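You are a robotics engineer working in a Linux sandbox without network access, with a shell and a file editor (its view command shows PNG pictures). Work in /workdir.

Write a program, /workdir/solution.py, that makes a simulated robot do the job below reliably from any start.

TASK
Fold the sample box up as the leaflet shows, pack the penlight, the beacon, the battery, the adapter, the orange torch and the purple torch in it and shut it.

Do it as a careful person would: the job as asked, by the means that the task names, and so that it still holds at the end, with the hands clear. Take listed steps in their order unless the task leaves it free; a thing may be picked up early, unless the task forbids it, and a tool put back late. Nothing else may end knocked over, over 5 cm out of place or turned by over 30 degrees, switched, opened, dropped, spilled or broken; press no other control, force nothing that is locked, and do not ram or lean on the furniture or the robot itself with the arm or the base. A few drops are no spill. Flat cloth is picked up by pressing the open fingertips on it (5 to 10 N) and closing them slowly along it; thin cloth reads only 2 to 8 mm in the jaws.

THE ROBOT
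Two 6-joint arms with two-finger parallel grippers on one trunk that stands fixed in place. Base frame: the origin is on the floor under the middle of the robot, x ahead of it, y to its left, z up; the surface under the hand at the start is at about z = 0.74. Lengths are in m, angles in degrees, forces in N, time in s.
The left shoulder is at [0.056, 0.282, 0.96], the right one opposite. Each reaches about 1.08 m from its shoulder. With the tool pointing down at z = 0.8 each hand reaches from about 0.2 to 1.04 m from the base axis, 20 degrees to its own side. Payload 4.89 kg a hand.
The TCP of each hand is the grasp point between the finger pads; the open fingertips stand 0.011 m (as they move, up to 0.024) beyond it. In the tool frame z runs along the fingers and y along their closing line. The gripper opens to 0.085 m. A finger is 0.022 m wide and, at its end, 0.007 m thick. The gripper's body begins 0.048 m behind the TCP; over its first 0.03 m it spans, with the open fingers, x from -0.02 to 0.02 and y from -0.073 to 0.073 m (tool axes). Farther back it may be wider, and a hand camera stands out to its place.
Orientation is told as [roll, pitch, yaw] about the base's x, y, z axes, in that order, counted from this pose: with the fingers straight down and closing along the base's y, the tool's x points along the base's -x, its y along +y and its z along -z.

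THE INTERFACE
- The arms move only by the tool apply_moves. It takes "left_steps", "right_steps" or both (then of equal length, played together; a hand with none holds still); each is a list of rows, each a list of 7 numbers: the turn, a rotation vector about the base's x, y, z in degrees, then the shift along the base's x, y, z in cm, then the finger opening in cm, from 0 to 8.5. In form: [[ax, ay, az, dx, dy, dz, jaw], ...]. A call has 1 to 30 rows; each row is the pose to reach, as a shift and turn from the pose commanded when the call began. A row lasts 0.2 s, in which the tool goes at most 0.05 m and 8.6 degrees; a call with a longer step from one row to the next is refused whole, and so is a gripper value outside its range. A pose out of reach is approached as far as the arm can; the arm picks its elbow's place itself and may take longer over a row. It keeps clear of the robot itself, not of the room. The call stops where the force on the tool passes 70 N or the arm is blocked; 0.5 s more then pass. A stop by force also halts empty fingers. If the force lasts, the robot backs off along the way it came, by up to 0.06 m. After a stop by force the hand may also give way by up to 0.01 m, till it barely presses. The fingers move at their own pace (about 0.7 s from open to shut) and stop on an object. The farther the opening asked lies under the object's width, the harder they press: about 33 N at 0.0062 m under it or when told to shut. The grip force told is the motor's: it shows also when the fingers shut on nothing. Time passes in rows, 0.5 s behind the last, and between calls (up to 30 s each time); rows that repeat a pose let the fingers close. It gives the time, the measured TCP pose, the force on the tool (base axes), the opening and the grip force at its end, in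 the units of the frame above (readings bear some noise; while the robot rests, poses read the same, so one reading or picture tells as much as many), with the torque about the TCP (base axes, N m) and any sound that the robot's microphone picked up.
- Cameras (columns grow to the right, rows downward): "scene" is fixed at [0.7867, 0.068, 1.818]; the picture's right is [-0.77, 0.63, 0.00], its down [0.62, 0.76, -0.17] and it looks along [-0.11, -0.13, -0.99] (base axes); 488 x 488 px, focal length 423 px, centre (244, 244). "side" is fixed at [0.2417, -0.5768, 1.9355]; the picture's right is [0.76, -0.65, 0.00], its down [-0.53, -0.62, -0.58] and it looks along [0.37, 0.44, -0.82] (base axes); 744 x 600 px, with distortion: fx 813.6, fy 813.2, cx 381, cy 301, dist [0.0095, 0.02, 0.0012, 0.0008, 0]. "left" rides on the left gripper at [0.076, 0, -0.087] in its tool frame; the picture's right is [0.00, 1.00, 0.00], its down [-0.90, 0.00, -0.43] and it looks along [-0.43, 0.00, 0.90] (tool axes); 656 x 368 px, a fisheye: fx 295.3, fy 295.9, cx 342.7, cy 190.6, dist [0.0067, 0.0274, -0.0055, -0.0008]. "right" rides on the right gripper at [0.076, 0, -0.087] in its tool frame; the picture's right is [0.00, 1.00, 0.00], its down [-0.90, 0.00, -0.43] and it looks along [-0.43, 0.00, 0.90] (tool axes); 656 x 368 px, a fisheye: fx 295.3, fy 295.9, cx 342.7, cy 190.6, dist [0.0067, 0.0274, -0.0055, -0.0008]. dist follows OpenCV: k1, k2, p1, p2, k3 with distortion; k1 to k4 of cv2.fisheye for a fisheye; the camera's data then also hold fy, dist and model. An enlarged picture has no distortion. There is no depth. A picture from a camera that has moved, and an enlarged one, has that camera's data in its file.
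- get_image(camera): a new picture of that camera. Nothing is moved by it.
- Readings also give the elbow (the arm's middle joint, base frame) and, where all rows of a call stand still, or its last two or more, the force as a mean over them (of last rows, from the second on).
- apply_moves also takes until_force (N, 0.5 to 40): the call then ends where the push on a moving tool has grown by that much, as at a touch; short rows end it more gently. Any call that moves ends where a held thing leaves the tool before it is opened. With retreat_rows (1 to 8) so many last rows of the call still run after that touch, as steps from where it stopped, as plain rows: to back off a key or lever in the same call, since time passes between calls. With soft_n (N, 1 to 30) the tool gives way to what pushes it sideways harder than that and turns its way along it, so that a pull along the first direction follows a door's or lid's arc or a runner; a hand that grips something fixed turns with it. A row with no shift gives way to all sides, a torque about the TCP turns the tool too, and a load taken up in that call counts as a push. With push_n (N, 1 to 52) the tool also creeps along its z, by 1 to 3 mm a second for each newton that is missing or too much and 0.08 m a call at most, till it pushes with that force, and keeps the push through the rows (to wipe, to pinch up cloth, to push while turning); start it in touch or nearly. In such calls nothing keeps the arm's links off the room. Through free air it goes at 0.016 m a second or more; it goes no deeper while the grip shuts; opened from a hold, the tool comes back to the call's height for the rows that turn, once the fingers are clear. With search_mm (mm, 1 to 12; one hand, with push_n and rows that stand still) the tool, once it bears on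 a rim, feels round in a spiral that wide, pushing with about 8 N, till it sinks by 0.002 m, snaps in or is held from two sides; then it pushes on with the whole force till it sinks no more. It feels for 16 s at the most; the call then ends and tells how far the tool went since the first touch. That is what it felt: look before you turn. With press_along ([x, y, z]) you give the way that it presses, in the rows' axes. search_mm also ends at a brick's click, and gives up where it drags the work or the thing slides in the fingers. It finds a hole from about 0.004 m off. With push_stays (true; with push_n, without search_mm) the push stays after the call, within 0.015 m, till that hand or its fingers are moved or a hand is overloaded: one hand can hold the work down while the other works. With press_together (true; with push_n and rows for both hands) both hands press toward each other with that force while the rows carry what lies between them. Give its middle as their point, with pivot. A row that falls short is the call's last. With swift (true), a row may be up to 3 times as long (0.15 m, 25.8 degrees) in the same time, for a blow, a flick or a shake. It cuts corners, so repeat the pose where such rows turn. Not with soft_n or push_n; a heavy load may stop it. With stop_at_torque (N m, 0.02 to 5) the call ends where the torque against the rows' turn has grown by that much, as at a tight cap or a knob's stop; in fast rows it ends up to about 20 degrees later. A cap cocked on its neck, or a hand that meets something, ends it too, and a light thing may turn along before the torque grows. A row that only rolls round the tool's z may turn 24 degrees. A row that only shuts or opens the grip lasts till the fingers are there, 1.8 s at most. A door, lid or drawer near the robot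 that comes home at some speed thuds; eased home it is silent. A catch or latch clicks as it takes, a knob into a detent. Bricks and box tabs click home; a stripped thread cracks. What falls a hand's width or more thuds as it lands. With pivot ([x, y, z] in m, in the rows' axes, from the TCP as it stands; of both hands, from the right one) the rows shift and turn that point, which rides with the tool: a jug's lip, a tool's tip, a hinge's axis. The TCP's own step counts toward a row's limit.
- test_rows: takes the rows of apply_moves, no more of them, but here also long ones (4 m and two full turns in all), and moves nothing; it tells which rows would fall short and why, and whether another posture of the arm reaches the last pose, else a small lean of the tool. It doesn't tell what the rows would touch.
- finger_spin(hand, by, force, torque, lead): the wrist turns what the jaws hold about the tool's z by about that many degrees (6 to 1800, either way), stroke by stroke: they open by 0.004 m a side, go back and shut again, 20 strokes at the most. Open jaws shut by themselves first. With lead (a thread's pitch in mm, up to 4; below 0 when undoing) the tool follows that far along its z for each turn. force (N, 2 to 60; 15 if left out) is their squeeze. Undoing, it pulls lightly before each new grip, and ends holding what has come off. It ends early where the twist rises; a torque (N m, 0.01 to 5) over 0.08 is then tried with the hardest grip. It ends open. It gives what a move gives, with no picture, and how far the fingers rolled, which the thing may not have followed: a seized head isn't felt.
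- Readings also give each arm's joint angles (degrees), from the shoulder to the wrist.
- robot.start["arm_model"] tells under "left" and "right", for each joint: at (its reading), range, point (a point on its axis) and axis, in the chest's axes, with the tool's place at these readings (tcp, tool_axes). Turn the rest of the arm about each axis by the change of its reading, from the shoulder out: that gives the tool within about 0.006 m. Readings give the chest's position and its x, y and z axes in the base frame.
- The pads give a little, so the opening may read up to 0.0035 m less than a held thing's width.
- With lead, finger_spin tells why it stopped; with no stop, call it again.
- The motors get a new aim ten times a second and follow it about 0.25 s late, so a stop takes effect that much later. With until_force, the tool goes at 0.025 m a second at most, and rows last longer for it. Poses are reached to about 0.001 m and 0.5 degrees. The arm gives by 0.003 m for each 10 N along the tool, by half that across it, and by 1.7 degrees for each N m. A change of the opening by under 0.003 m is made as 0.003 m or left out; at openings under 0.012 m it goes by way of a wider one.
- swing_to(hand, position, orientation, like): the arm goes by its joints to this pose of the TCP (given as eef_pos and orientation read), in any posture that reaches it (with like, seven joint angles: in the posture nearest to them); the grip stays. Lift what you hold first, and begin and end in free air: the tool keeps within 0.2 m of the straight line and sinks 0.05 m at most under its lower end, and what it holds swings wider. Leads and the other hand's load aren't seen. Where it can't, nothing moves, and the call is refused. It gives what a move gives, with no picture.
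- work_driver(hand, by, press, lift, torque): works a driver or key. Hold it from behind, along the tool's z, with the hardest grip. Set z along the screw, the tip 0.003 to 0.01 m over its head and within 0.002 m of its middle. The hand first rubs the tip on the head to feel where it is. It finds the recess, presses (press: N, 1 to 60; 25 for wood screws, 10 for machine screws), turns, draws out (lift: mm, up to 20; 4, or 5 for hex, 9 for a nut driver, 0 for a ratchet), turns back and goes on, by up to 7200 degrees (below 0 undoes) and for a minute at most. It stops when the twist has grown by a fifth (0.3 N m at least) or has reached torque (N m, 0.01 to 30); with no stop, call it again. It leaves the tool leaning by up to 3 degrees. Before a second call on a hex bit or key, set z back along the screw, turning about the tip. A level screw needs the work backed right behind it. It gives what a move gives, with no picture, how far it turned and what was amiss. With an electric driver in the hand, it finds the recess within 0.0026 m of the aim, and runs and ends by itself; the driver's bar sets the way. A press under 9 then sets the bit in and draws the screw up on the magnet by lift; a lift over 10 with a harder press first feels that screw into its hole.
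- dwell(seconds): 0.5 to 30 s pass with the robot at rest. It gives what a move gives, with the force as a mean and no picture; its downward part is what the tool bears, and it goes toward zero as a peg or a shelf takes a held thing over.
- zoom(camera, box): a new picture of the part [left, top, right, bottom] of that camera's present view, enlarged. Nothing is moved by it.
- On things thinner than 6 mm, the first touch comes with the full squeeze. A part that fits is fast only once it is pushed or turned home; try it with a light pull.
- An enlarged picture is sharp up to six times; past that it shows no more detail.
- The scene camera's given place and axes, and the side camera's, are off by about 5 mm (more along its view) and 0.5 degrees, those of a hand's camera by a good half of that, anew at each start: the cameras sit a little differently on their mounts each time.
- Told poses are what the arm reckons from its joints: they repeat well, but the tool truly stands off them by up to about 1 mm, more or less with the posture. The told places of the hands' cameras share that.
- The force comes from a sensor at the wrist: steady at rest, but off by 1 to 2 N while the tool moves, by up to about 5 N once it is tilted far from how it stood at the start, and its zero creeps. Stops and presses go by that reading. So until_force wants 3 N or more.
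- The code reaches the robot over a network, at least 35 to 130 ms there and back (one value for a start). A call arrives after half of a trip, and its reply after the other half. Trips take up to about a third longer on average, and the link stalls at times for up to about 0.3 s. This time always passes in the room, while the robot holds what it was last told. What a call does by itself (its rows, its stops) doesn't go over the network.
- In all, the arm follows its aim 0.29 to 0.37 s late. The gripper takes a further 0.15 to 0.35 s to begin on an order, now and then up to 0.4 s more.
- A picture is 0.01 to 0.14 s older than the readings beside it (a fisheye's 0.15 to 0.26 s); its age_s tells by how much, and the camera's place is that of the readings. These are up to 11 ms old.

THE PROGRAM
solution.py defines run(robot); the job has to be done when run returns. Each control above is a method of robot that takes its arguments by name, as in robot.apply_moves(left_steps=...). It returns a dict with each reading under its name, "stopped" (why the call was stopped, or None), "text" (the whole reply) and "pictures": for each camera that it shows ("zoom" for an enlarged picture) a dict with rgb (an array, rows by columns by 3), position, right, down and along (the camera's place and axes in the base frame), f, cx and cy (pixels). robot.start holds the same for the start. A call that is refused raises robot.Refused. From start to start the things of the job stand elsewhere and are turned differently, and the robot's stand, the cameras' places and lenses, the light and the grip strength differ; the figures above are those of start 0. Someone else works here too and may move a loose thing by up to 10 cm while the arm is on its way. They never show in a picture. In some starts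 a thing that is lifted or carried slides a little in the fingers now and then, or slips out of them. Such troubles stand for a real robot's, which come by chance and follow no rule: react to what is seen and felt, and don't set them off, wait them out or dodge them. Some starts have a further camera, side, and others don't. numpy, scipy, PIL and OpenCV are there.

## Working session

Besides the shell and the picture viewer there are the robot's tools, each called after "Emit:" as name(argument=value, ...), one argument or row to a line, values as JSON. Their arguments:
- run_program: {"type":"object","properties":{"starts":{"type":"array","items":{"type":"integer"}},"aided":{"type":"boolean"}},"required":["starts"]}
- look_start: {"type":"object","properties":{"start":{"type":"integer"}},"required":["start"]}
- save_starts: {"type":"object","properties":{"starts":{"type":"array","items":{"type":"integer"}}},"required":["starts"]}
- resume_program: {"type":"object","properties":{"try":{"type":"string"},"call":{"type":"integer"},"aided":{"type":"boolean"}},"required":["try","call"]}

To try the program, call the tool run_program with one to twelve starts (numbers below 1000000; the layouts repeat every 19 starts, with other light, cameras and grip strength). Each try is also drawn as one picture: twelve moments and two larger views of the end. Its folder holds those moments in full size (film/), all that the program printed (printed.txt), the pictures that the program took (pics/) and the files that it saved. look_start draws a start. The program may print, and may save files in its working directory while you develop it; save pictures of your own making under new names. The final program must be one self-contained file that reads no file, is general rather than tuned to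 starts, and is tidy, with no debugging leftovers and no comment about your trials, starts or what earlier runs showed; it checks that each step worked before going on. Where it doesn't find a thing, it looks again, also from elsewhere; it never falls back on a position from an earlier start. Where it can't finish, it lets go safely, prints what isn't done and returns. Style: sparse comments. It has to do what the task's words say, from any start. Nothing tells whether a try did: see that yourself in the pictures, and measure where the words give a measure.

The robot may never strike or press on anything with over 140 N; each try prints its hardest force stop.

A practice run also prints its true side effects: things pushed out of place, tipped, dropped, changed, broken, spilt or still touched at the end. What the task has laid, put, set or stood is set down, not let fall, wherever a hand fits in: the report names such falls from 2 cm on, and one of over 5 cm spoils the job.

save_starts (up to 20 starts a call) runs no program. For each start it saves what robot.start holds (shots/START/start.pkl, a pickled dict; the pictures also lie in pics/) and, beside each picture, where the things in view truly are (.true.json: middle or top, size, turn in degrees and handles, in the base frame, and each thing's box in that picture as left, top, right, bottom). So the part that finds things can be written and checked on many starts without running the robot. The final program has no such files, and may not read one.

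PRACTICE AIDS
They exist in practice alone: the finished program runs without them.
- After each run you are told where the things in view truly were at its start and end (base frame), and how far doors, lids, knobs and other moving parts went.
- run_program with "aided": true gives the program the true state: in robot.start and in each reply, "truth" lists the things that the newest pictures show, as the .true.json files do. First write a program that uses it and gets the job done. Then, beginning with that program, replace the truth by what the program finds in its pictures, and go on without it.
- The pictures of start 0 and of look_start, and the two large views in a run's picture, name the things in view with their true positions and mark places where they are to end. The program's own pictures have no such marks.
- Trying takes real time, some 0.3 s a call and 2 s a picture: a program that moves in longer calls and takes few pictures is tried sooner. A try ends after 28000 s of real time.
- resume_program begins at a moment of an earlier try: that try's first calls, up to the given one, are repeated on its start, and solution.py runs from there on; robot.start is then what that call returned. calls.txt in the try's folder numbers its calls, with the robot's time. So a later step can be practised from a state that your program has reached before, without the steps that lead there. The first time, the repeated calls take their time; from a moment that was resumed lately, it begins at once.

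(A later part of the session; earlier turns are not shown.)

```bash
cd /workdir/dev; python3 lg.py last 3 34 | sed 's/ o \[.*//' | cut -c1-170 | head -90
```

```text
##### 064_start40
[96 201s] == 3
[97 204s] r 14 tip [-20.2 -299.7 180.9] f [-0.3 0.3 -0.3]
[98 205s] l 4 tip [-6.4 7.4 42.2] f [0.1 1.2 -0.5] j30
[99 207s] l 3 tip [-0.1 5.2 18. ] f [0.4 1. 0.1] j30
[100 208s] l 6 tip [0. 5. 9.2] f [-0.1 0.9 1.1] j30 until_force
[101 210s] l 5 tip [0.8 4.6 8.3] f [-10.4 0.8 45.1] j32 push
[103 212s] l 3 tip [-0.8 4.7 8.1] f [1.5 0.8 43.3] j32 push push_stays
[104 214s] r 8 tip [19.5 -124.2 141.2] f [-0.3 -0. -0.5]
[106 216s] locate [576.6 -88.9 -20.7] err [0.8 -0.6] m262 c2 ns=97/95 nfe=-46 nbe=-42/-43 fs=95/95 ffe=-45/-41 fbe=-41/-41
[107 218s] r 7 tip [-131.6 -93.2 25.7] f [-0.1 -0. -0.4]
[108 221s] r 19 tip [-83.9 -128.7 21. ] f [-1.7 -0.2 -0.6] until_force
[109 223s] r 4 tip [-83.9 -129.8 70.4] f [-0.2 0.2 -1. ]
[110 226s] r 9 tip [132. -94. 24.7] f [-0.2 0.3 -0.2]
[111 230s] r 19 tip [73.1 -127.3 20.3] f [0.6 0.2 -0.3] until_force
[112 231s] r 4 tip [73.2 -128.3 70. ] f [-0.4 -0.4 -1. ]
[113 235s] r 14 tip [-0.7 -99.6 129.8] f [-0. -0.4 -0.3]
[115 236s] locate [575.8 -88.4 -20.5] err [-0. -0.4] m203 c0 nfe=5/5 ffe=5/5
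[116 237s] l 5 tip [-5. 4. 47.8] f [0.6 0.7 -0.7] j30
[117 238s] l 3 tip [-0.3 1.2 66.7] f [0.1 0.6 -0.4] j30
[118 240s] l 4 tip [0.8 5. 17.9] f [0.2 0.2 0.4] j30
[119 242s] l 6 tip [0.5 5.1 9.2] f [0.3 0.4 1.7] j30 until_force
[120 243s] l 5 tip [0.8 4.9 8.7] f [-3.6 0.4 17.9] j31 push
[122 246s] l 3 tip [0.6 4.9 8.7] f [-0.3 -0.9 17.5] j30 push push_stays
[123 249s] r 14 tip [19.8 -124.5 139.4] f [-0.7 -0.2 -0.5]
[125 250s] locate [576.5 -89. -20.5] err [0.8 -0.7] m285 c4
[126 252s] r 6 tip [-108.3 -127.6 20.7] f [-0.1 0.2 -0.1]
[127 255s] r 16 tip [-82.2 -129.4 19.1] f [-0.4 0.2 -0.3] until_force
[128 256s] r 4 tip [-81.3 -130.4 68.8] f [-0.4 -0.1 -0.5]
[129 260s] r 8 tip [106.7 -129.3 21.6] f [-0.3 -0. 0.1]
[130 265s] r 16 tip [52. -62.3 20.1] f [-0.8 -1. -0.1] until_force
[132 277s] r 6 tip [53.1 -113.5 18.9] f [-0.2 0.7 -0.7]
[133 279s] r 4 tip [52.8 -113.4 69.1] f [-0.2 -0.2 -0.8]
[134 282s] r 14 tip [-0.1 -99.7 130.1] f [0.1 0.1 -0.6]
[136 284s] locate [577. -87.8 -19.2] err [-1. -0.1] m229 c0 ffe=91/85
[137 286s] l 5 tip [-2.5 3.7 69.9] f [0.7 0.2 -0.4] j30
[138 287s] l 4 tip [-0.3 5.4 18.1] f [0.5 0.5 0.5] j30
[139 289s] l 6 tip [0.2 5.6 9.2] f [0.3 0.7 1.6] j30 until_force
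[140 290s] l 5 tip [0.3 5.6 8.8] f [-1.8 0.4 9.6] j30 push
[142 293s] l 3 tip [0.2 5.7 8.9] f [0.8 -0.2 9.3] j30 push push_stays
[143 296s] r 14 tip [19.8 -124.6 140.1] f [-0.6 0.1 -0.1]
[145 297s] locate [578.8 -88.3 -19.3] err [0.8 -0. ] m287 c6 ffe=92/85
[146 299s] r 6 tip [-108.2 -128. 21.4] f [-0.2 0.2 0.3]
[147 302s] r 16 tip [-75.9 -127.8 19. ] f [-1. -0.1 -0.3] until_force
[148 303s] r 4 tip [-75.6 -128.2 69.2] f [-0.4 0.1 -0.9]
[149 307s] r 14 tip [0.1 -100. 130.3] f [-0.7 -0.1 -0.1]
[151 308s] locate [579.8 -87.3 -17.8] err [-1.1 -0.6] m226 c0 ffe=94/85
[152 310s] l 5 tip [-3. 4.3 75.3] f [0.6 0.5 0.4] j30
[152 310s] FAILED near front ear would not stay folded ['fold_ears:1238']
[154 313s] r 6 tip [-3.1 -100.4 199.9] f [-0.6 0.1 -0.5]
[156 316s] l 6 tip [-2.8 34.6 138.1] f [0.5 0.5 0.3] j30
[157 319s] l 14 tip [-19.5 400.8 239.8] f [0.8 -0.4 0.4]
[158 323s] r 14 tip [-19.9 -300.8 180.1] f [-0.1 0.1 0.3]
[162 325s] locate [581.7 -86.5 -18. ] err [0.5 0.7] m951 c4 ffe=91/85
[163 330s] l 14 tip [0.2 5.4 18.2] f [0.9 0.5 0.9] j30
[164 332s] l 6 tip [0.3 5.3 9.1] f [0.4 0.7 1.7] j30 until_force
[165 333s] l 5 tip [1.5 5.3 8.3] f [-7.3 -0.1 44.9] j32 push
[167 336s] l 3 tip [0.2 5.4 8.3] f [-1.4 0.9 45.2] j32 push push_stays
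[168 338s] r 8 tip [19. -125.3 140.5] f [-0.2 0.2 0.2]
[170 339s] locate [581.5 -87.9 -17.8] err [0.8 -0.7] m279 c10 ffe=92/85
[171 341s] r 6 tip [-109.7 -129. 21.7] f [-0.3 0.4 -0.1]
[172 344s] r 16 tip [-73.9 -129. 20.3] f [-0.5 -0.2 -0.1] until_force
[173 345s] r 4 tip [-73.8 -130.1 69.8] f [-0. 0.1 -0.5]
[174 347s] r 6 tip [56.5 -122.9 21.6] f [-0.1 0.1 0.1]
[175 351s] r 16 tip [55.1 -61.8 21.7] f [-0.8 -0.9 0.2] until_force
[177 364s] r 6 tip [55.4 -112.9 22.1] f [-0.2 0.2 -0.3]
[178 365s] r 4 tip [55.3 -113.4 71.4] f [-0.2 0.2 -0.5]
[179 369s] r 14 tip [-0.3 -100.1 129.8] f [0.2 -0.2 -0.4]
[181 370s] locate [580.5 -87.6 -17.6] err [-1.3 -1. ] m227 c0
[182 371s] l 5 tip [-3. 6.4 48.4] f [0.4 0.4 -0.2] j30
[183 373s] l 3 tip [1.5 4.2 66. ] f [0.8 0.4 -0.8] j30
[184 374s] l 4 tip [-0.2 4.9 17.6] f [1.2 0.9 0.3] j30
[185 376s] l 6 tip [-0. 4.9 9.2] f [0.7 0.5 1. ] j30 until_force
[186 378s] l 5 tip [0.2 4.7 8.6] f [-3.1 0.5 17.8] j31 push
[188 380s] l 3 tip [-0.2 4.8 8.5] f [0.9 1. 17.6] j30 push push_stays
[189 383s] r 14 tip [20. -124.4 139.1] f [-0.3 0.4 0.1]
[191 384s] locate [581.8 -88. -17.7] err [1.1 -0.7] m273 c6
[192 386s] r 6 tip [-108.4 -128.1 20.6] f [-0.3 0.1 0.3]
[193 389s] r 16 tip [-73.3 -127.8 19.2] f [-0.6 0.1 0.1] until_force
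[194 390s] r 4 tip [-73.1 -129.5 69.6] f [0.2 0.2 -0.6]
[195 394s] r 14 tip [0.3 -99.7 129.6] f [-0.6 -0.1 -0.5]
[197 395s] locate [582.7 -86.5 -16.6] err [-0.1 -0.6] m227 c0 ffe=94/89
[198 397s] l 5 tip [-4.3 3.1 69.6] f [0.4 0.3 -0.6] j30
[199 399s] l 4 tip [0.6 5.1 18. ] f [0.6 0.8 0.3] j30
[200 400s] l 6 tip [0.8 5. 9.1] f [0.2 0.6 1.2] j30 until_force
[201 402s] l 5 tip [0.7 5. 8.8] f [0.5 -0.2 7.9] j30 push
[203 404s] l 3 tip [0.9 5. 8.8] f [-1.9 0.7 7.4] j30 push push_stays
[204 408s] r 14 tip [20.2 -124.3 139. ] f [-0.5 0. -0.2]
[206 409s] locate [583.7 -87.2 -16.7] err [1. -1.] m262 c6 ffe=95/89
[207 411s] r 6 tip [-108.4 -128. 21. ] f [0. -0.1 0. ]
```

```bash
cd /workdir/dev; ls; wc -l *.py; cat g_fold.py
```

```text
a_geo.py
b_vis.py
br.py
build.py
c_items.py
d_arm.py
e1.py
e10.py
e11.py
e12.py
e13.py
e14.py
e15.py
e2.py
e3.py
e4.py
e5.py
e6.py
e7.py
e8.py
e9.py
e_bench.py
ed.py
f_carry.py
f_pack.py
g_fold.py
h_run.py
lg.py
lib.py
m.py
mk.sh
prim.py
t1.py
t10.py
t11.py
t12.py
t13.py
t14.py
t15.py
t2.py
t3.py
t4.py
t5.py
t6.py
t7.py
t8.py
t9.py
tr.py
x1.py
x2.py
x3.py
z_dbg.py
   181 a_geo.py
   164 b_vis.py
    38 br.py
    14 build.py
    86 c_items.py
   162 d_arm.py
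    21 e1.py
    16 e10.py
    19 e11.py
    16 e12.py
    17 e13.py
    30 e14.py
    34 e15.py
    29 e2.py
    19 e3.py
    16 e4.py
     3 e5.py
    17 e6.py
    15 e7.py
    15 e8.py
    10 e9.py
   173 e_bench.py
     4 ed.py
   243 f_carry.py
    82 f_pack.py
   319 g_fold.py
    64 h_run.py
    28 lg.py
    94 lib.py
    15 m.py
   227 prim.py
    21 t1.py
    19 t10.py
    11 t11.py
    12 t12.py
    18 t13.py
    19 t14.py
    10 t15.py
    19 t2.py
    22 t3.py
    18 t4.py
    21 t5.py
    14 t6.py
     9 t7.py
    16 t8.py
    14 t9.py
    25 tr.py
    19 x1.py
    29 x2.py
    13 x3.py
   117 z_dbg.py
  2617 total


def ray(out, degrees):
    c, s = cos_sin(degrees)
    return vec(*out, 0) * c + UP * s


class Edge:
    """A flat panel's free edge, worked on with the side of the shut fingertips."""

    def __init__(self, bench, arm, name, length, yaw=0):
        _, crease, self.out, _ = PANELS[name]
        self.bench, self.arm, self.length = bench, arm, length
        self.crease, self.tool = vec(*crease, CARD / 2), bench.box.tool(yaw)

    def at(self, out, up, y=0):
        """The fingers' inner corner this far out from the crease and above it."""
        return self.bench.at(self.crease + vec(*self.out, 0) * (out + PAD) + (0, y, up), self.tool)

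    def polar(self):
        spoke = self.bench.box.local(self.arm.tip) - self.crease
        out = spoke[:2] @ self.out - PAD
        return np.hypot(out, spoke[2]), np.degrees(np.arctan2(spoke[2], out))

    def peel(self, y, force):
        """Press the edge towards its crease, so that friction lifts it."""
        arm, axes = self.arm, self.bench.box.axes
        self.bench.other(arm).pin(pull=0.3 * force * axes @ ray(self.out, 0))
        for gap in (0.004, 0.009):
            above, near, below, level = (self.at(self.length + gap, up, y) for up in (0.035, 0.008, -0.005, -0.001))
            self.bench.travel(arm, above)
            if not arm.touch(near, 6) and not arm.touch(below, 3, step=0.002):
                arm.move(level)
            if arm.tip[2] < TABLE + 0.0022:
                break
        if arm.tip[2] > TABLE + 0.008:
            raise Failed('something lies in the way of the fingers')
        if not arm.touch(self.bench.offset(arm.aim, -(gap + 0.011) * ray(self.out, 0)), 5, step=0.002):
            return 0 #DBG
            return
        # pulling towards the robot makes the fingertips rise, so that pull is aimed downwards
        for level in sorted({8, force}):
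            arm.press(level, axes @ -ray(self.out, 18 * (self.out[0] > 0)))
        off = self.polar()[0] - self.length - 0.001
        if abs(off) < 0.008:
            self.bench.box = self.bench.box.shifted(off * axes[:2, :2] @ self.out)
        radius, angle = self.polar()
        for goal in (14, 33, 50):
            turns = np.linspace(angle, goal, int(np.radians(abs(goal - angle)) * radius / 0.004) + 2)[1:]
            arc = [self.bench.offset(arm.aim, (ray(self.out, a) - ray(self.out, angle)) * radius) for a in turns]
            arm.press(force, axes @ -ray(self.out, (angle + goal) / 2), *arc)
            radius, angle = self.polar()
            if radius < 0.8 * self.length:
                break
        return off #DBG

    def against(self, angle, y):
        """The fingers against the panel's outer face when it stands at this angle."""
        c, s = cos_sin(angle)
        if angle <= 90:
            return self.at(self.length * c + CARD / 2 * s, min(0.68 * self.length, self.length * s - 0.012), y)
        up = min(0.68 * self.length, 0.8 * self.length * s - CARD / 2 * c)
        return self.at((up + CARD / 2 * c) * c / s + CARD / 2 * s, up, y)

    def fold(self, peel_y, push_y, top, seconds, flat):
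        """Lift the panel if it lies flat, then push it over to top; it springs back about half way."""
        arm, outside = self.arm, self.length + 0.007
        if flat:
            self.peel(peel_y, 21)
            arm.withdraw(self.at(outside + 0.002, 0.7 * self.length, peel_y), self.at(outside, 0.012, push_y),
                         self.at(outside - 0.002, 0.004, push_y), step=0.012)
        else:
            self.bench.travel(arm, self.at(outside, 0.004, push_y))
        arm.move(*(self.against(angle, push_y) for angle in (*range(28, top, 9), top)), step=0.008, rest=1)
        if seconds:
            arm.wait(seconds)
        clear = self.at(self.length * cos_sin(0.45 * top)[0], 0.68 * self.length, push_y)
        arm.move(*(self.against(angle, push_y) for angle in range(top - 10, 90, -15)), clear, step=0.012)
        arm.withdraw(raised(clear, 0.04), step=0.03)


def fold_panels(bench, arm, plans, lookout):
    """Fold each panel till it is seen to rest at its least angle or more."""
    due = list(plans)
    for attempt in range(4):
        for name in due:
            length, yaw, peel_y, push_y, top, seconds, least = plans[name]
            flat = bench.box.folds.get(name, 0) < 15
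            Edge(bench, arm, name, length, yaw).fold(peel_y, push_y, top + 3 * attempt * (not flat), seconds, flat)
            bench.expect({name: least + 6})
            if name in SIDES:
                bench.expect({name.replace('side', ear): -38 for ear in ('front ear', 'back ear')})
        bench.hover(arm, *lookout)
        bench.locate(arm, unknown=due, slack=0.001)
        due = [name for name in due if bench.box.folds[name] < plans[name][-1]]
        if not due:
            return
    raise Failed(' and '.join(due) + ' would not stay folded')


def fold_sides(bench):
    bench.hold(bench.back, 0.008, 42)
    plans = {name: (WALL, 0, -0.005, -0.062, 167, 10, 89) for name in SIDES}
    fold_panels(bench, bench.front, plans, ((0, -0.1, 0.13), 90))
    bench.let_go(bench.back)


def fold_ear(bench, arm, name, top):
    side, crease, out, _ = PANELS[name]
    across, tool = PANELS[side][2], bench.box.tool()
    upright, inward = ray(across, bench.box.folds[side]), ray(across, bench.box.folds[side] + 90)
    hinge = vec(SIDE_X * across[0], crease[1], CARD / 2) + upright * 0.02

    def against(angle, gap=0):
        c, s = cos_sin(angle)
        normal = (vec(*out, 0) * s - inward * c) * (1, 1, 0)
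        normal /= np.linalg.norm(normal)
        standoff = CARD / 2 + gap + abs(normal) @ (PAD, 0.008, 0)
        return bench.at(hinge + (vec(*out, 0) * c + inward * s) * 0.038 + normal * standoff, tool)

    first = min(bench.box.folds[name], 0.5 * top)
    bench.travel(arm, against(first, 0.014))
    caught = arm.move(*map(against, np.linspace(first, top, 14)), step=0.012, rest=1, until_force=10)
    if not caught:
        arm.wait(10)
        arm.move(*map(against, np.linspace(top, 70, 6)), step=0.015)
    arm.withdraw(raised(arm.aim, 0.05), step=0.025)
    bench.expect({name: 0 if caught else 0.59 * top})


def fold_ears(bench):
    """The base is held lightly: pressed down hard, it leaves the ears no room to swing over the flat walls."""
    for arm, ear, top in ((bench.front, 'front ear', 151), (bench.back, 'back ear', 160)):
        holder, way, due = bench.other(arm), bench.way(arm), ['near ' + ear, 'far ' + ear]
        bench.park(arm)
        for force in (18, 13, 8):
            bench.hold(holder, -0.02 * way, force)
            for name in due:
                fold_ear(bench, arm, name, top)
            bench.hover(arm, (0, 0.1 * way, 0.13), -90 * way)
            bench.locate(arm, unknown=due)
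            bench.let_go(holder)
            due = [name for name in due if bench.box.folds[name] < 55]
            if not due:
                break
        else:
            raise Failed(' and '.join(due) + ' would not stay folded')
    bench.park(bench.front)


def roll_front_wall(bench):
    """Raise the front wall, roll the inner wall over the ears and press its tabs into the slots."""
    arm = bench.front
    bench.hold(bench.back, 0.037, 40)
    edge = Edge(bench, arm, 'front', -FRONT_EDGE - WALL_Y, 90)
    upright, leaning = bench.box.tool(90), bench.box.tool(90, lean_y=9)

    def path(tool, *points):
        return [bench.at((0, y / 1000, z / 1000), tool) for y, z in points]

    for attempt in range(3):
        edge.peel(0, 8)
        arm.withdraw(*path(upright, (-207, 55), (-212, 30), (-210, 6)), step=0.01)
        arm.move(*path(upright, (-201, 14), (-181, 44), (-156, 66), (-131, 79), (-111, 83), (-91, 83)), step=0.008)
        arm.move(*path(upright, (-76, 79), (-66, 70), (-58, 60), (-53, 51), (-50, 41), (-51, 30), (-54, 22)),
                 *path(leaning, (-49, 12), (-49, 6.5), (-66, 6.5)), step=0.004)
        for _ in range(2):
            arm.move(*path(leaning, (-66, 6.5), (-80.6 - attempt, 6.5)), step=0.002, rest=2)
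            arm.move(*path(leaning, (-60, 6.5)), step=0.006)
        arm.move(*path(leaning, (-60, 70)), *path(upright, (-88, 70), (-88, 60)), step=0.012)
        arm.move(*path(upright, (-88, 44 - attempt)), step=0.002, rest=3)
        arm.withdraw(*path(upright, (-88, 90)))
        if arm.clicks >= 2:
            break
    else:
        raise Failed('the tabs did not click into their slots')
    bench.expect({name: 90 for name in (*SIDES, 'near front ear', 'far front ear', 'front', 'top', 'inner')})
    bench.let_go(bench.back)
    bench.park(bench.back)


def crease_lid(bench):
    """Crease the wings and the flap while the table backs the lid. The flap's spring will hold it shut."""
    bench.hold(bench.front, 0.2, 42)
    plans = {name: (FLAP, 0, 0.215, 0.275, 158, 10, 87) for name in WINGS[::-1]}
    plans['flap'] = (FLAP, -90, 0, 0, 92, 0, 38)
    fold_panels(bench, bench.back, plans, ((0, 0.34, 0.13), -90))
    bench.let_go(bench.front)


def behind_lid(bench, angle, reach=None):
    """The fingers against the lid's outside; the angle is that of the back wall and the lid together."""
    lean = np.interp(angle, (20, 50, 100, 160), (46, 35, 35, 12))
    reach = np.interp(angle, (100, 140), (0.148, 0.065)) if reach is None else reach
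    finger, across = ray((0, 1), 90 - lean), ray((0, 1), -lean)
    lid, normal = ray((0, 1), angle), ray((0, 1), angle - 90)
    hinge = vec(0, WALL_Y, CARD / 2) + WALL * ray((0, 1), min(angle, 90))
    if angle < 90 - lean:
        point = hinge + LID * lid - (LID - reach) * finger + (PAD + CARD / 2) * across
    else:
        point = hinge + reach * lid + normal * (CARD / 2 + PAD * abs(across @ normal))
    return bench.at(point, bench.box.tool(-90, lean_y=lean))


def lift_lid(bench):
    """Swing the lid up by its flap, far enough for it to rest where fingers fit behind it."""
    arm, first = bench.back, bench.box.folds.get('back', 0)

    def at_flap(angle, jaw=0):
        flap = angle + np.interp(angle, (0, 35, 72), (68, 52, 38))
        point = vec(0, WALL_Y, CARD / 2) + (WALL + LID) * ray((0, 1), angle) + 0.019 * ray((0, 1), flap)
        return bench.at(point, bench.box.tool(lean_y=90 - flap), jaw)

    def backed_off(pose):
        return pose._replace(position=pose.position - pose.rotation[:, 2] * 0.05)

    astride = bench.offset(at_flap(first, 0.04), 0.008 * ray((0, 1), first - 22))
    bench.travel(arm, backed_off(astride))
    arm.move(astride, step=0.02)
    arm.move(at_flap(first, 0.025), at_flap(first), rest=4)
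    arm.move(*map(at_flap, np.linspace(first, 72, 16)), step=0.02)
    arm.wait(6)
    arm.move(*map(at_flap, range(66, 25, -5)), step=0.02)
    arm.set_jaw(0.05)
    arm.move(backed_off(arm.aim))
    bench.expect({'back': 25})


def push_lid(bench, poses):
    bench.travel(bench.back, bench.offset(poses[0], (0, 0.06, 0)))
    bench.back.move(*poses, step=0.02)


def lid_arc(bench, last):
    """The fingers' way from just behind the lid till it stands at this angle."""
    first = bench.box.folds['back'] + bench.box.folds.get('lid', 0) - 8
    return [behind_lid(bench, angle) for angle in (*np.arange(first, last - 2, 4.5), last)]


def raise_lid(bench):
    arm = bench.back
    bench.hold(bench.front, -0.02, 25)
    for _ in range(4):
        lifted = bench.box.folds.get('back', 0) > 18
        if lifted:
            push_lid(bench, lid_arc(bench, 101))
            arm.wait(6)
            arm.move(*(behind_lid(bench, angle) for angle in range(95, 29, -5)), step=0.02)
            arm.move(bench.offset(arm.aim, (0, 0.05, 0)))
            bench.expect(LID_UP)
        else:
            lift_lid(bench)
        bench.park(arm)
        bench.locate(arm, unknown=['back'], slack=0.001)
        if lifted and bench.box.folds['back'] > 32:
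            return bench.let_go(bench.front)
    raise Failed('the back wall would not stay up')


def tuck_flap(bench):
    """Lower the lid with one hand while the other steadies the box and turns the flap in."""
    front, back = bench.front, bench.back

    def corner(y, z, lean, side):
        """The front hand leaning outwards with its outer (-1) or inner (1) corner at y, z."""
        c, s = cos_sin(lean)
        return bench.at((0, y - side * PAD * c, z - side * PAD * s), bench.box.tool(90, lean_y=-lean))

    def at_flap(lid, flap, lean):
        """The front hand against the flap's edge, with the flap pointing down by its angle."""
        _, y, z = vec(0, WALL_Y - CARD / 2, RIM) + LID * ray((0, 1), lid) + FLAP * ray((0, -1), -flap)
        under = min(0.027, z - 0.059)
        return corner(y + under * np.tan(np.radians(lean)), z - under, lean, 1)

    def lower(*angles, step):
        back.move(*(behind_lid(bench, angle) for angle in angles), step=step)

    for y in (-0.089, -0.0915, -0.0865):
        bench.travel(front, corner(y, 0.062, 40, -1))
        front.touch(corner(y, 0.045, 40, -1))
        front.press(15, -UP, push_stays=True)
        if abs(front.position[2] - corner(y, RIM, 40, -1).position[2]) < 0.0025:
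            break
        bench.let_go(front)
    else:
        raise Failed('the front wall is not where it was seen')
    if bench.box.folds['lid'] < 30:
        push_lid(bench, lid_arc(bench, 153))
    else:
        # a lid that is bent already would come down on the ears, so the back wall is pushed upright first
        stages = (90, -0.018), (90, -0.006), (135, 0), (150, 0.012), (153, 0.03)
        push_lid(bench, [behind_lid(bench, *stage) for stage in stages])
    front.withdraw(corner(y, 0.062, 40, -1), corner(-0.14, 0.07, 40, -1), corner(-0.13, 0.075, 0, 1))
    lower(158, 162, step=0.008)
    front.move(*(at_flap(159, angle, 0) for angle in (20, 30, 38, 45)), step=0.006)
    # the flap's edge has to slide down the finger as it turns in: that friction keeps the box from sliding
    stages = np.linspace((159, 45, 0, 162), (165, 88, 16, 171), 13)[1:]
    move_together(front, [at_flap(*stage[:3]) for stage in stages],
                  back, [behind_lid(bench, stage[3]) for stage in stages])
    lower(176, step=0.002)
    front.move(corner(-0.1, 0.062, 16, 1), corner(-0.13, 0.09, 16, 1), step=0.015)
    lower(180, step=0.002)
    front.move(corner(-0.13, 0.11, 16, 1), corner(-0.076, 0.1, 16, -1), corner(-0.076, 0.075, 16, -1), step=0.02)
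    front.move(corner(-0.076, RIM, 16, -1), step=0.002, rest=2)
    back.withdraw(raised(back.aim, 0.06))
    front.withdraw(raised(front.aim, 0.06))


def shut(bench):
    for _ in range(3):
        bench.park(bench.back)
        bench.hover(bench.front, (0, -0.1, 0.15), 90)
        bench.locate(*bench.arms)
        tuck_flap(bench)
        bench.expect({name: 90 for name in PANELS if name != 'base'})
        bench.review(('lid', 'back'), or_else=SPRUNG_OPEN)
        if bench.box.folds['lid'] + bench.box.folds['back'] > 176:
            return
    raise Failed('the lid would not stay shut')
```

```bash
cd /workdir/dev; cat a_geo.py; cat d_arm.py
```

```text
"""Fold the sample box as its leaflet shows, pack the six samples and shut it."""
from collections import namedtuple

import cv2
import numpy as np
from scipy.ndimage import maximum_filter1d
from scipy.sparse.csgraph import shortest_path
from scipy.spatial.distance import cdist
from scipy.spatial.transform import Rotation

HANDS = ('left', 'right')
TABLE = 0.74
CARD = 0.003
UP = np.array([0.0, 0.0, 1.0])
FINGERS_DOWN = np.diag([-1.0, 1.0, -1.0])

# Box frame: origin under the middle of the base, y towards the lid, x away from the robot.
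SIDE_X, EAR_Y, WALL_Y, WALL = 0.0865, 0.088, 0.0916, 0.049
LID_Y, LID, WING_X, FLAP = 0.1405, 0.173, 0.082, 0.040
FLAP_Y, FRONT_EDGE, RIM = LID_Y + LID, -0.1925, 0.052


class Failed(Exception):
    pass


def vec(*values):
    return np.array(values, float)


def cos_sin(degrees):
    return np.cos(np.radians(degrees)), np.sin(np.radians(degrees))


def turn(axis, degrees):
    return Rotation.from_rotvec(vec(*axis) * np.radians(degrees)).as_matrix()


def make_panels():
    """name -> (parent, a point of its crease, the way out from the crease, outline), lying flat."""
    def both(*half):
        return list(half) + [(-x, y) for x, y in half[::-1]]

    panels = {
        'base': (None, None, None, both((SIDE_X, -WALL_Y), (SIDE_X, WALL_Y))),
        'front': ('base', (0, -WALL_Y), (0, -1), both((0.087, -WALL_Y), (0.087, -0.1406))),
        'top': ('front', (0, -0.1406), (0, -1), both((0.083, -0.1406), (0.083, -0.1475))),
        'inner': ('top', (0, -0.1475), (0, -1), both(
            (0.083, -0.1475), (0.080, FRONT_EDGE), (0.065, FRONT_EDGE), (0.064, -0.196),
            (0.030, -0.196), (0.029, FRONT_EDGE))),
        'back': ('base', (0, WALL_Y), (0, 1), both((0.0855, WALL_Y), (0.0855, LID_Y))),
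        'lid': ('back', (0, LID_Y), (0, 1), both((WING_X, LID_Y), (WING_X, FLAP_Y))),
        'flap': ('lid', (0, FLAP_Y), (0, 1), both((0.076, FLAP_Y), (0.065, FLAP_Y + FLAP))),
    }
    for s, where in ((-1, 'near '), (1, 'far ')):
        def mirrored(*outline):
            return [(s * x, y) for x, y in outline]

        edge = SIDE_X + WALL
        panels[where + 'side'] = ('base', (s * SIDE_X, 0), (s, 0), mirrored(
            (SIDE_X, -EAR_Y), (edge, -EAR_Y), (edge, EAR_Y), (SIDE_X, EAR_Y)))
        for way, name, end in ((-1, 'front ear', 0.1465), (1, 'back ear', 0.143)):
            panels[where + name] = (where + 'side', (0, way * EAR_Y), (0, way), mirrored(
                (0.0885, way * EAR_Y), (0.134, way * EAR_Y), (0.134, way * (end - 0.02)),
                (0.124, way * end), (0.0885, way * end)))
        panels[where + 'wing'] = ('lid', (s * WING_X, 0), (s, 0), mirrored(
            (WING_X, 0.1465), (0.0907, 0.148), (0.099, 0.1535), (0.107, 0.1625), (0.114, 0.1745),
            (0.122, 0.1925), (0.122, 0.292), (WING_X, 0.306)))
    return panels


PANELS = make_panels()


def placements(folds):
    """name -> (rotation, shift) that take a panel from its flat place to its folded one."""
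    placed = {}
    for name, (parent, crease, out, _) in PANELS.items():
        if parent is None:
            placed[name] = np.eye(3), np.zeros(3)
            continue
        pivot, bend = vec(*crease, CARD / 2), turn((out[1], -out[0], 0), folds.get(name, 0))
        rotation, shift = placed[parent]
        placed[name] = rotation @ bend, shift + rotation @ (pivot - bend @ pivot)
    return placed


def outline_samples():
    """Points round both faces of each panel, with the outline's direction at each."""
    names, points, tangents, faces = [], [], [], []
    for name, (*_, outline) in PANELS.items():
        for z in (0, CARD):
            corners = np.array([(x, y, z) for x, y in outline])
            first = len(points)
            for a, b in zip(corners, np.roll(corners, -1, 0)):
                count = int(np.linalg.norm(b - a) / 0.004) + 1
                points += [a + (b - a) * k / count for k in range(count)]
                tangents += [(b - a) / np.linalg.norm(b - a)] * count
            names += [name] * (len(points) - first)
            faces.append(slice(first, len(points)))
    return np.array(names), np.array(points), np.array(tangents), faces


OWNER, OUTLINE, TANGENT, FACES = outline_samples()
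MEMBERS = {name: np.flatnonzero(OWNER == name) for name in PANELS}


class Frame:
    """Axes on the table; x points away from the robot, whichever way y does."""

    def __init__(self, x, y, yaw):
        c, s = cos_sin(yaw)
        self.pose, self.origin, self.handed = vec(x, y, yaw), vec(x, y, TABLE), 1 if c > 0 else -1
        self.axes = np.array([(c * self.handed, s * self.handed, 0), (-s, c, 0), UP]).T

    def world(self, point):
        return self.origin + np.asarray(point, float) @ self.axes.T

    def local(self, point):
        return (np.asarray(point, float) - self.origin) @ self.axes


class Box(Frame):
    """Where the box lies and how far each crease is folded."""

    def __init__(self, x, y, yaw, folds):
        super().__init__(x, y, yaw)
        self.folds = dict(folds)

    def tool(self, yaw=0, lean_y=0):
        """Fingers down, closing along y at yaw 0, the gripper's body leaning towards +y."""
        rotation = turn((1, 0, 0), -lean_y) @ turn(UP, yaw)
        return self.axes @ rotation @ FINGERS_DOWN @ np.diag([1, self.handed, 1])

    def folded(self, flat=OUTLINE):
        points = np.empty_like(flat)
        for name, (rotation, shift) in placements(self.folds).items():
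            points[MEMBERS[name]] = flat[MEMBERS[name]] @ rotation.T + shift
        return self.world(points)

    def polygons(self):
        points = self.folded()
        return [points[face] for face in FACES]

    def surface(self):
        """Points spread over all panels."""
        points = self.folded()
        rings = [points[index].mean(0) * (1 - scale) + points[index] * scale
                 for index in MEMBERS.values() for scale in (1, 0.6, 0.2)]
        return np.vstack(rings)[::5]

    def with_folds(self, changes):
        return Box(*self.pose, {**self.folds, **changes})

    def shifted(self, by):
        return Box(*(self.pose + (*by, 0)), self.folds)


class Leaflet(Frame):
    """The leaflet leans back from its foot, whose middle is the origin."""
    HALF, SLOPE, HEIGHT = 0.21, 2.0, 0.27

    def surface(self):
        z, y = np.meshgrid(np.linspace(0, self.HEIGHT, 10), np.linspace(-self.HALF, self.HALF, 22))
        return self.world(np.c_[z.ravel() / self.SLOPE, y.ravel(), z.ravel()])


MAP_CORNER, MAP_SHAPE, MAP_CELL = vec(0.3, -0.8), (225, 375), 0.004


def to_cells(points):
    """Cells of the table's map, as an index."""
    cells = np.round((np.asarray(points)[..., :2] - MAP_CORNER) / MAP_CELL).astype(np.int32)
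    return tuple(np.clip(cells, 0, np.subtract(MAP_SHAPE, 1)).T)


def cover(polygons):
    covered = np.zeros(MAP_SHAPE, np.uint8)
    for polygon in polygons:
        cv2.fillPoly(covered, [np.c_[to_cells(polygon)[::-1]]], 1)
    return covered > 0


Pose = namedtuple('Pose', 'position rotation jaw')
PAD = 0.011


def finger_reach(jaw):
    """How far the fingertips stand beyond the TCP."""
    return 0.0102 + 0.013 * np.sqrt(max(0, 1 - (jaw / 0.085) ** 2))


def tip_pose(point, rotation, jaw=0):
    return Pose(point - rotation[:, 2] * finger_reach(jaw), rotation, jaw)


def raised(pose, by):
    return pose._replace(position=pose.position + UP * by)


def attitude(pose):
    return Rotation.from_matrix(pose.rotation @ FINGERS_DOWN).as_rotvec()


def turn_between(a, b):
    return np.degrees(np.linalg.norm(attitude(b) - attitude(a)))


def blend(a, b, share):
    """Turns go by way of the fingers-down pose, which keeps the wrist off its limits."""
    rotation = Rotation.from_rotvec(attitude(a) * (1 - share) + attitude(b) * share).as_matrix()
    return Pose(a.position * (1 - share) + b.position * share, rotation @ FINGERS_DOWN, b.jaw)


def hand_points(pose, load):
    """Points on the underside of the fingers, what they hold, the knuckles, the body and the camera."""
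    half, reach = pose.jaw / 2, finger_reach(pose.jaw)
    levels = ((0, max(PAD, load), half + 0.007, reach), (0, 0.018, half + 0.028, -0.02),
              (0, 0.04, 0.055, -0.06), (0.076, 0.02, 0.02, -0.07))
    points = [(x + a * dx, b * dy, z) for x, dx, dy, z in levels
              for a in (-1, -0.5, 0, 0.5, 1) for b in (-1, 0, 1)]
    return pose.position + np.array(points) @ pose.rotation.T


def overlap(pose, obstacles, margin, load=0):
    """How far the hand has to rise to be above the obstacle points that come within margin of it."""
    hand = hand_points(pose, load)
    near = cdist(hand[:, :2], obstacles[:, :2]) < margin
    return np.where(near, obstacles[:, 2] - hand[:, 2:], -1).max()


class Arm:
    def __init__(self, robot, side):
        self.robot, self.side, self.camera = robot, side, Camera()
        self.clicks, self.load, self.pin_force = 0, None, 0
        self.outward = 1 if side == 'left' else -1
        self.shoulder = vec(0.06, 0.42 * self.outward, 0.96)
        self.read(robot.start)
        self.aim = Pose(self.position, self.rotation, min(self.opening, 0.085))

    def read(self, reply):
        self.position, self.force = vec(*reply[self.side + '_eef_pos']), vec(*reply[self.side + '_contact_force'])
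        self.rotation = Rotation.from_euler('xyz', reply[self.side + '_orientation'], True).as_matrix() @ FINGERS_DOWN
        self.opening = reply[self.side + '_opening']
        self.tip = self.position + self.rotation[:, 2] * finger_reach(self.opening)
        self.clicks += reply.get('text', '').partition('heard')[2].partition('\n')[0].count('click')

    def spare_reach(self, pose):
        along = pose.rotation[:, 2]
        wrist = pose.position - 0.242 * along - self.shoulder
        bearing = np.arctan2(wrist[1], wrist[0]) + self.outward * np.arcsin(0.133 / np.hypot(*wrist[:2]))
        ahead = vec(np.cos(bearing), np.sin(bearing), 0)
        link = np.cross(np.cross(ahead, UP), along)
        wrist -= 0.1 * link / np.linalg.norm(link) * np.sign(link @ ahead)
        return 0.817 - np.hypot(wrist @ ahead, wrist[2])

    def reachable(self, pose):
        """The pose, leant towards the shoulder if it is out of reach otherwise."""
        axis = np.cross(pose.position - self.shoulder, UP)
        for degrees in range(0, 31, 2):
            leant = pose._replace(rotation=turn(axis / np.linalg.norm(axis), degrees) @ pose.rotation)
            if self.spare_reach(leant) > 0.005:
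                break
        return leant

    def sync(self, loaded=False):
        """Take the measured pose for the commanded one, less what the arm gives under its load."""
        along = self.rotation[:, 2]
        give = 0.00015 * (self.force + along * (self.force @ along)) * loaded
        self.aim = Pose(self.position - give, self.rotation, self.aim.jaw)

    def steps(self, rows):
        return {self.side + '_steps': [
            [*Rotation.from_matrix(row.rotation @ self.aim.rotation.T).as_rotvec(degrees=True).tolist(),
             *((row.position - self.aim.position) * 100).tolist(), float(row.jaw * 100)] for row in rows]}

    def send(self, rows, **how):
        return self.arrive(rows, self.robot.apply_moves(**self.steps(rows), **how), how)

    def arrive(self, rows, reply, how=()):
        """Take in the reply to these rows; gives why they were cut short, if they were."""
        self.read(reply)
        self.aim, stopped = rows[-1], reply['stopped']
        if not stopped and 'push_n' not in how and np.linalg.norm(self.position - self.aim.position) > 0.015:
            stopped = 'it fell short'
        if stopped or 'push_n' in how:
            self.sync(loaded=not stopped)
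        return stopped

    def move(self, *poses, step=0.045, rest=0, **how):
        """Go through the poses; True if a touch that was asked for ended it."""
        rows = []
        for a, b in zip((self.aim, *poses), poses):
            count = int(max(np.linalg.norm(b.position - a.position) / step, turn_between(a, b) / 8.4)) + 1
            rows += [blend(a, b, (k + 1) / count) for k in range(count)]
        rows += rows[-1:] * rest
        for first in range(0, len(rows), 30):
            batch = rows[first:first + 30]
            stopped = self.send(batch, **how)
            if not stopped:
                continue
            if 'held thing' in stopped:
                reached = np.argmin([np.linalg.norm(row.position - self.position) for row in batch])
                return self.move(*rows[first + reached:], step=step, **how)
            if 'until_force' in how and 'as was asked' in stopped:
                return True
            raise Failed(f'the {self.side} arm stopped: {stopped}')
        return False

    def touch(self, pose, force=4, step=0.004):
        return self.move(pose, step=step, until_force=force)

    def press(self, force, way, *poses, **how):
        self.move(*poses or [self.aim], rest=0 if poses else 4, push_n=force, press_along=way.tolist(), **how)

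    def pin(self, force=None, pull=0):
        """Stay pressing down, and pull sideways with no more than is asked."""
        self.wait(0.5)
        self.pin_force = force or self.pin_force
        eased = self.aim._replace(position=self.aim.position + (self.force + pull) * (0.0006, 0.0004, 0))
        self.press(self.pin_force, -UP, eased, eased, eased, push_stays=True)

    def withdraw(self, *poses, step=0.015):
        """Move out of a loaded touch into free air."""
        self.move(*poses, step=step, rest=1)
        self.sync()

    def set_jaw(self, jaw):
        self.move(self.aim._replace(jaw=min(jaw, 0.085)), rest=1)

    def wait(self, seconds):
        self.read(self.robot.dwell(seconds=seconds))

    def look(self):
        self.wait(0.5)
        return View(self.robot.get_image(camera=self.side)['pictures'][self.side], self.camera)


def move_together(one, its_rows, other, other_rows):
    reply = one.robot.apply_moves(**one.steps(its_rows), **other.steps(other_rows))
    stops = one.arrive(its_rows, reply), other.arrive(other_rows, reply)
    if any(stops):
        raise Failed(f'the arms stopped: {stops[0] or stops[1]}')
```

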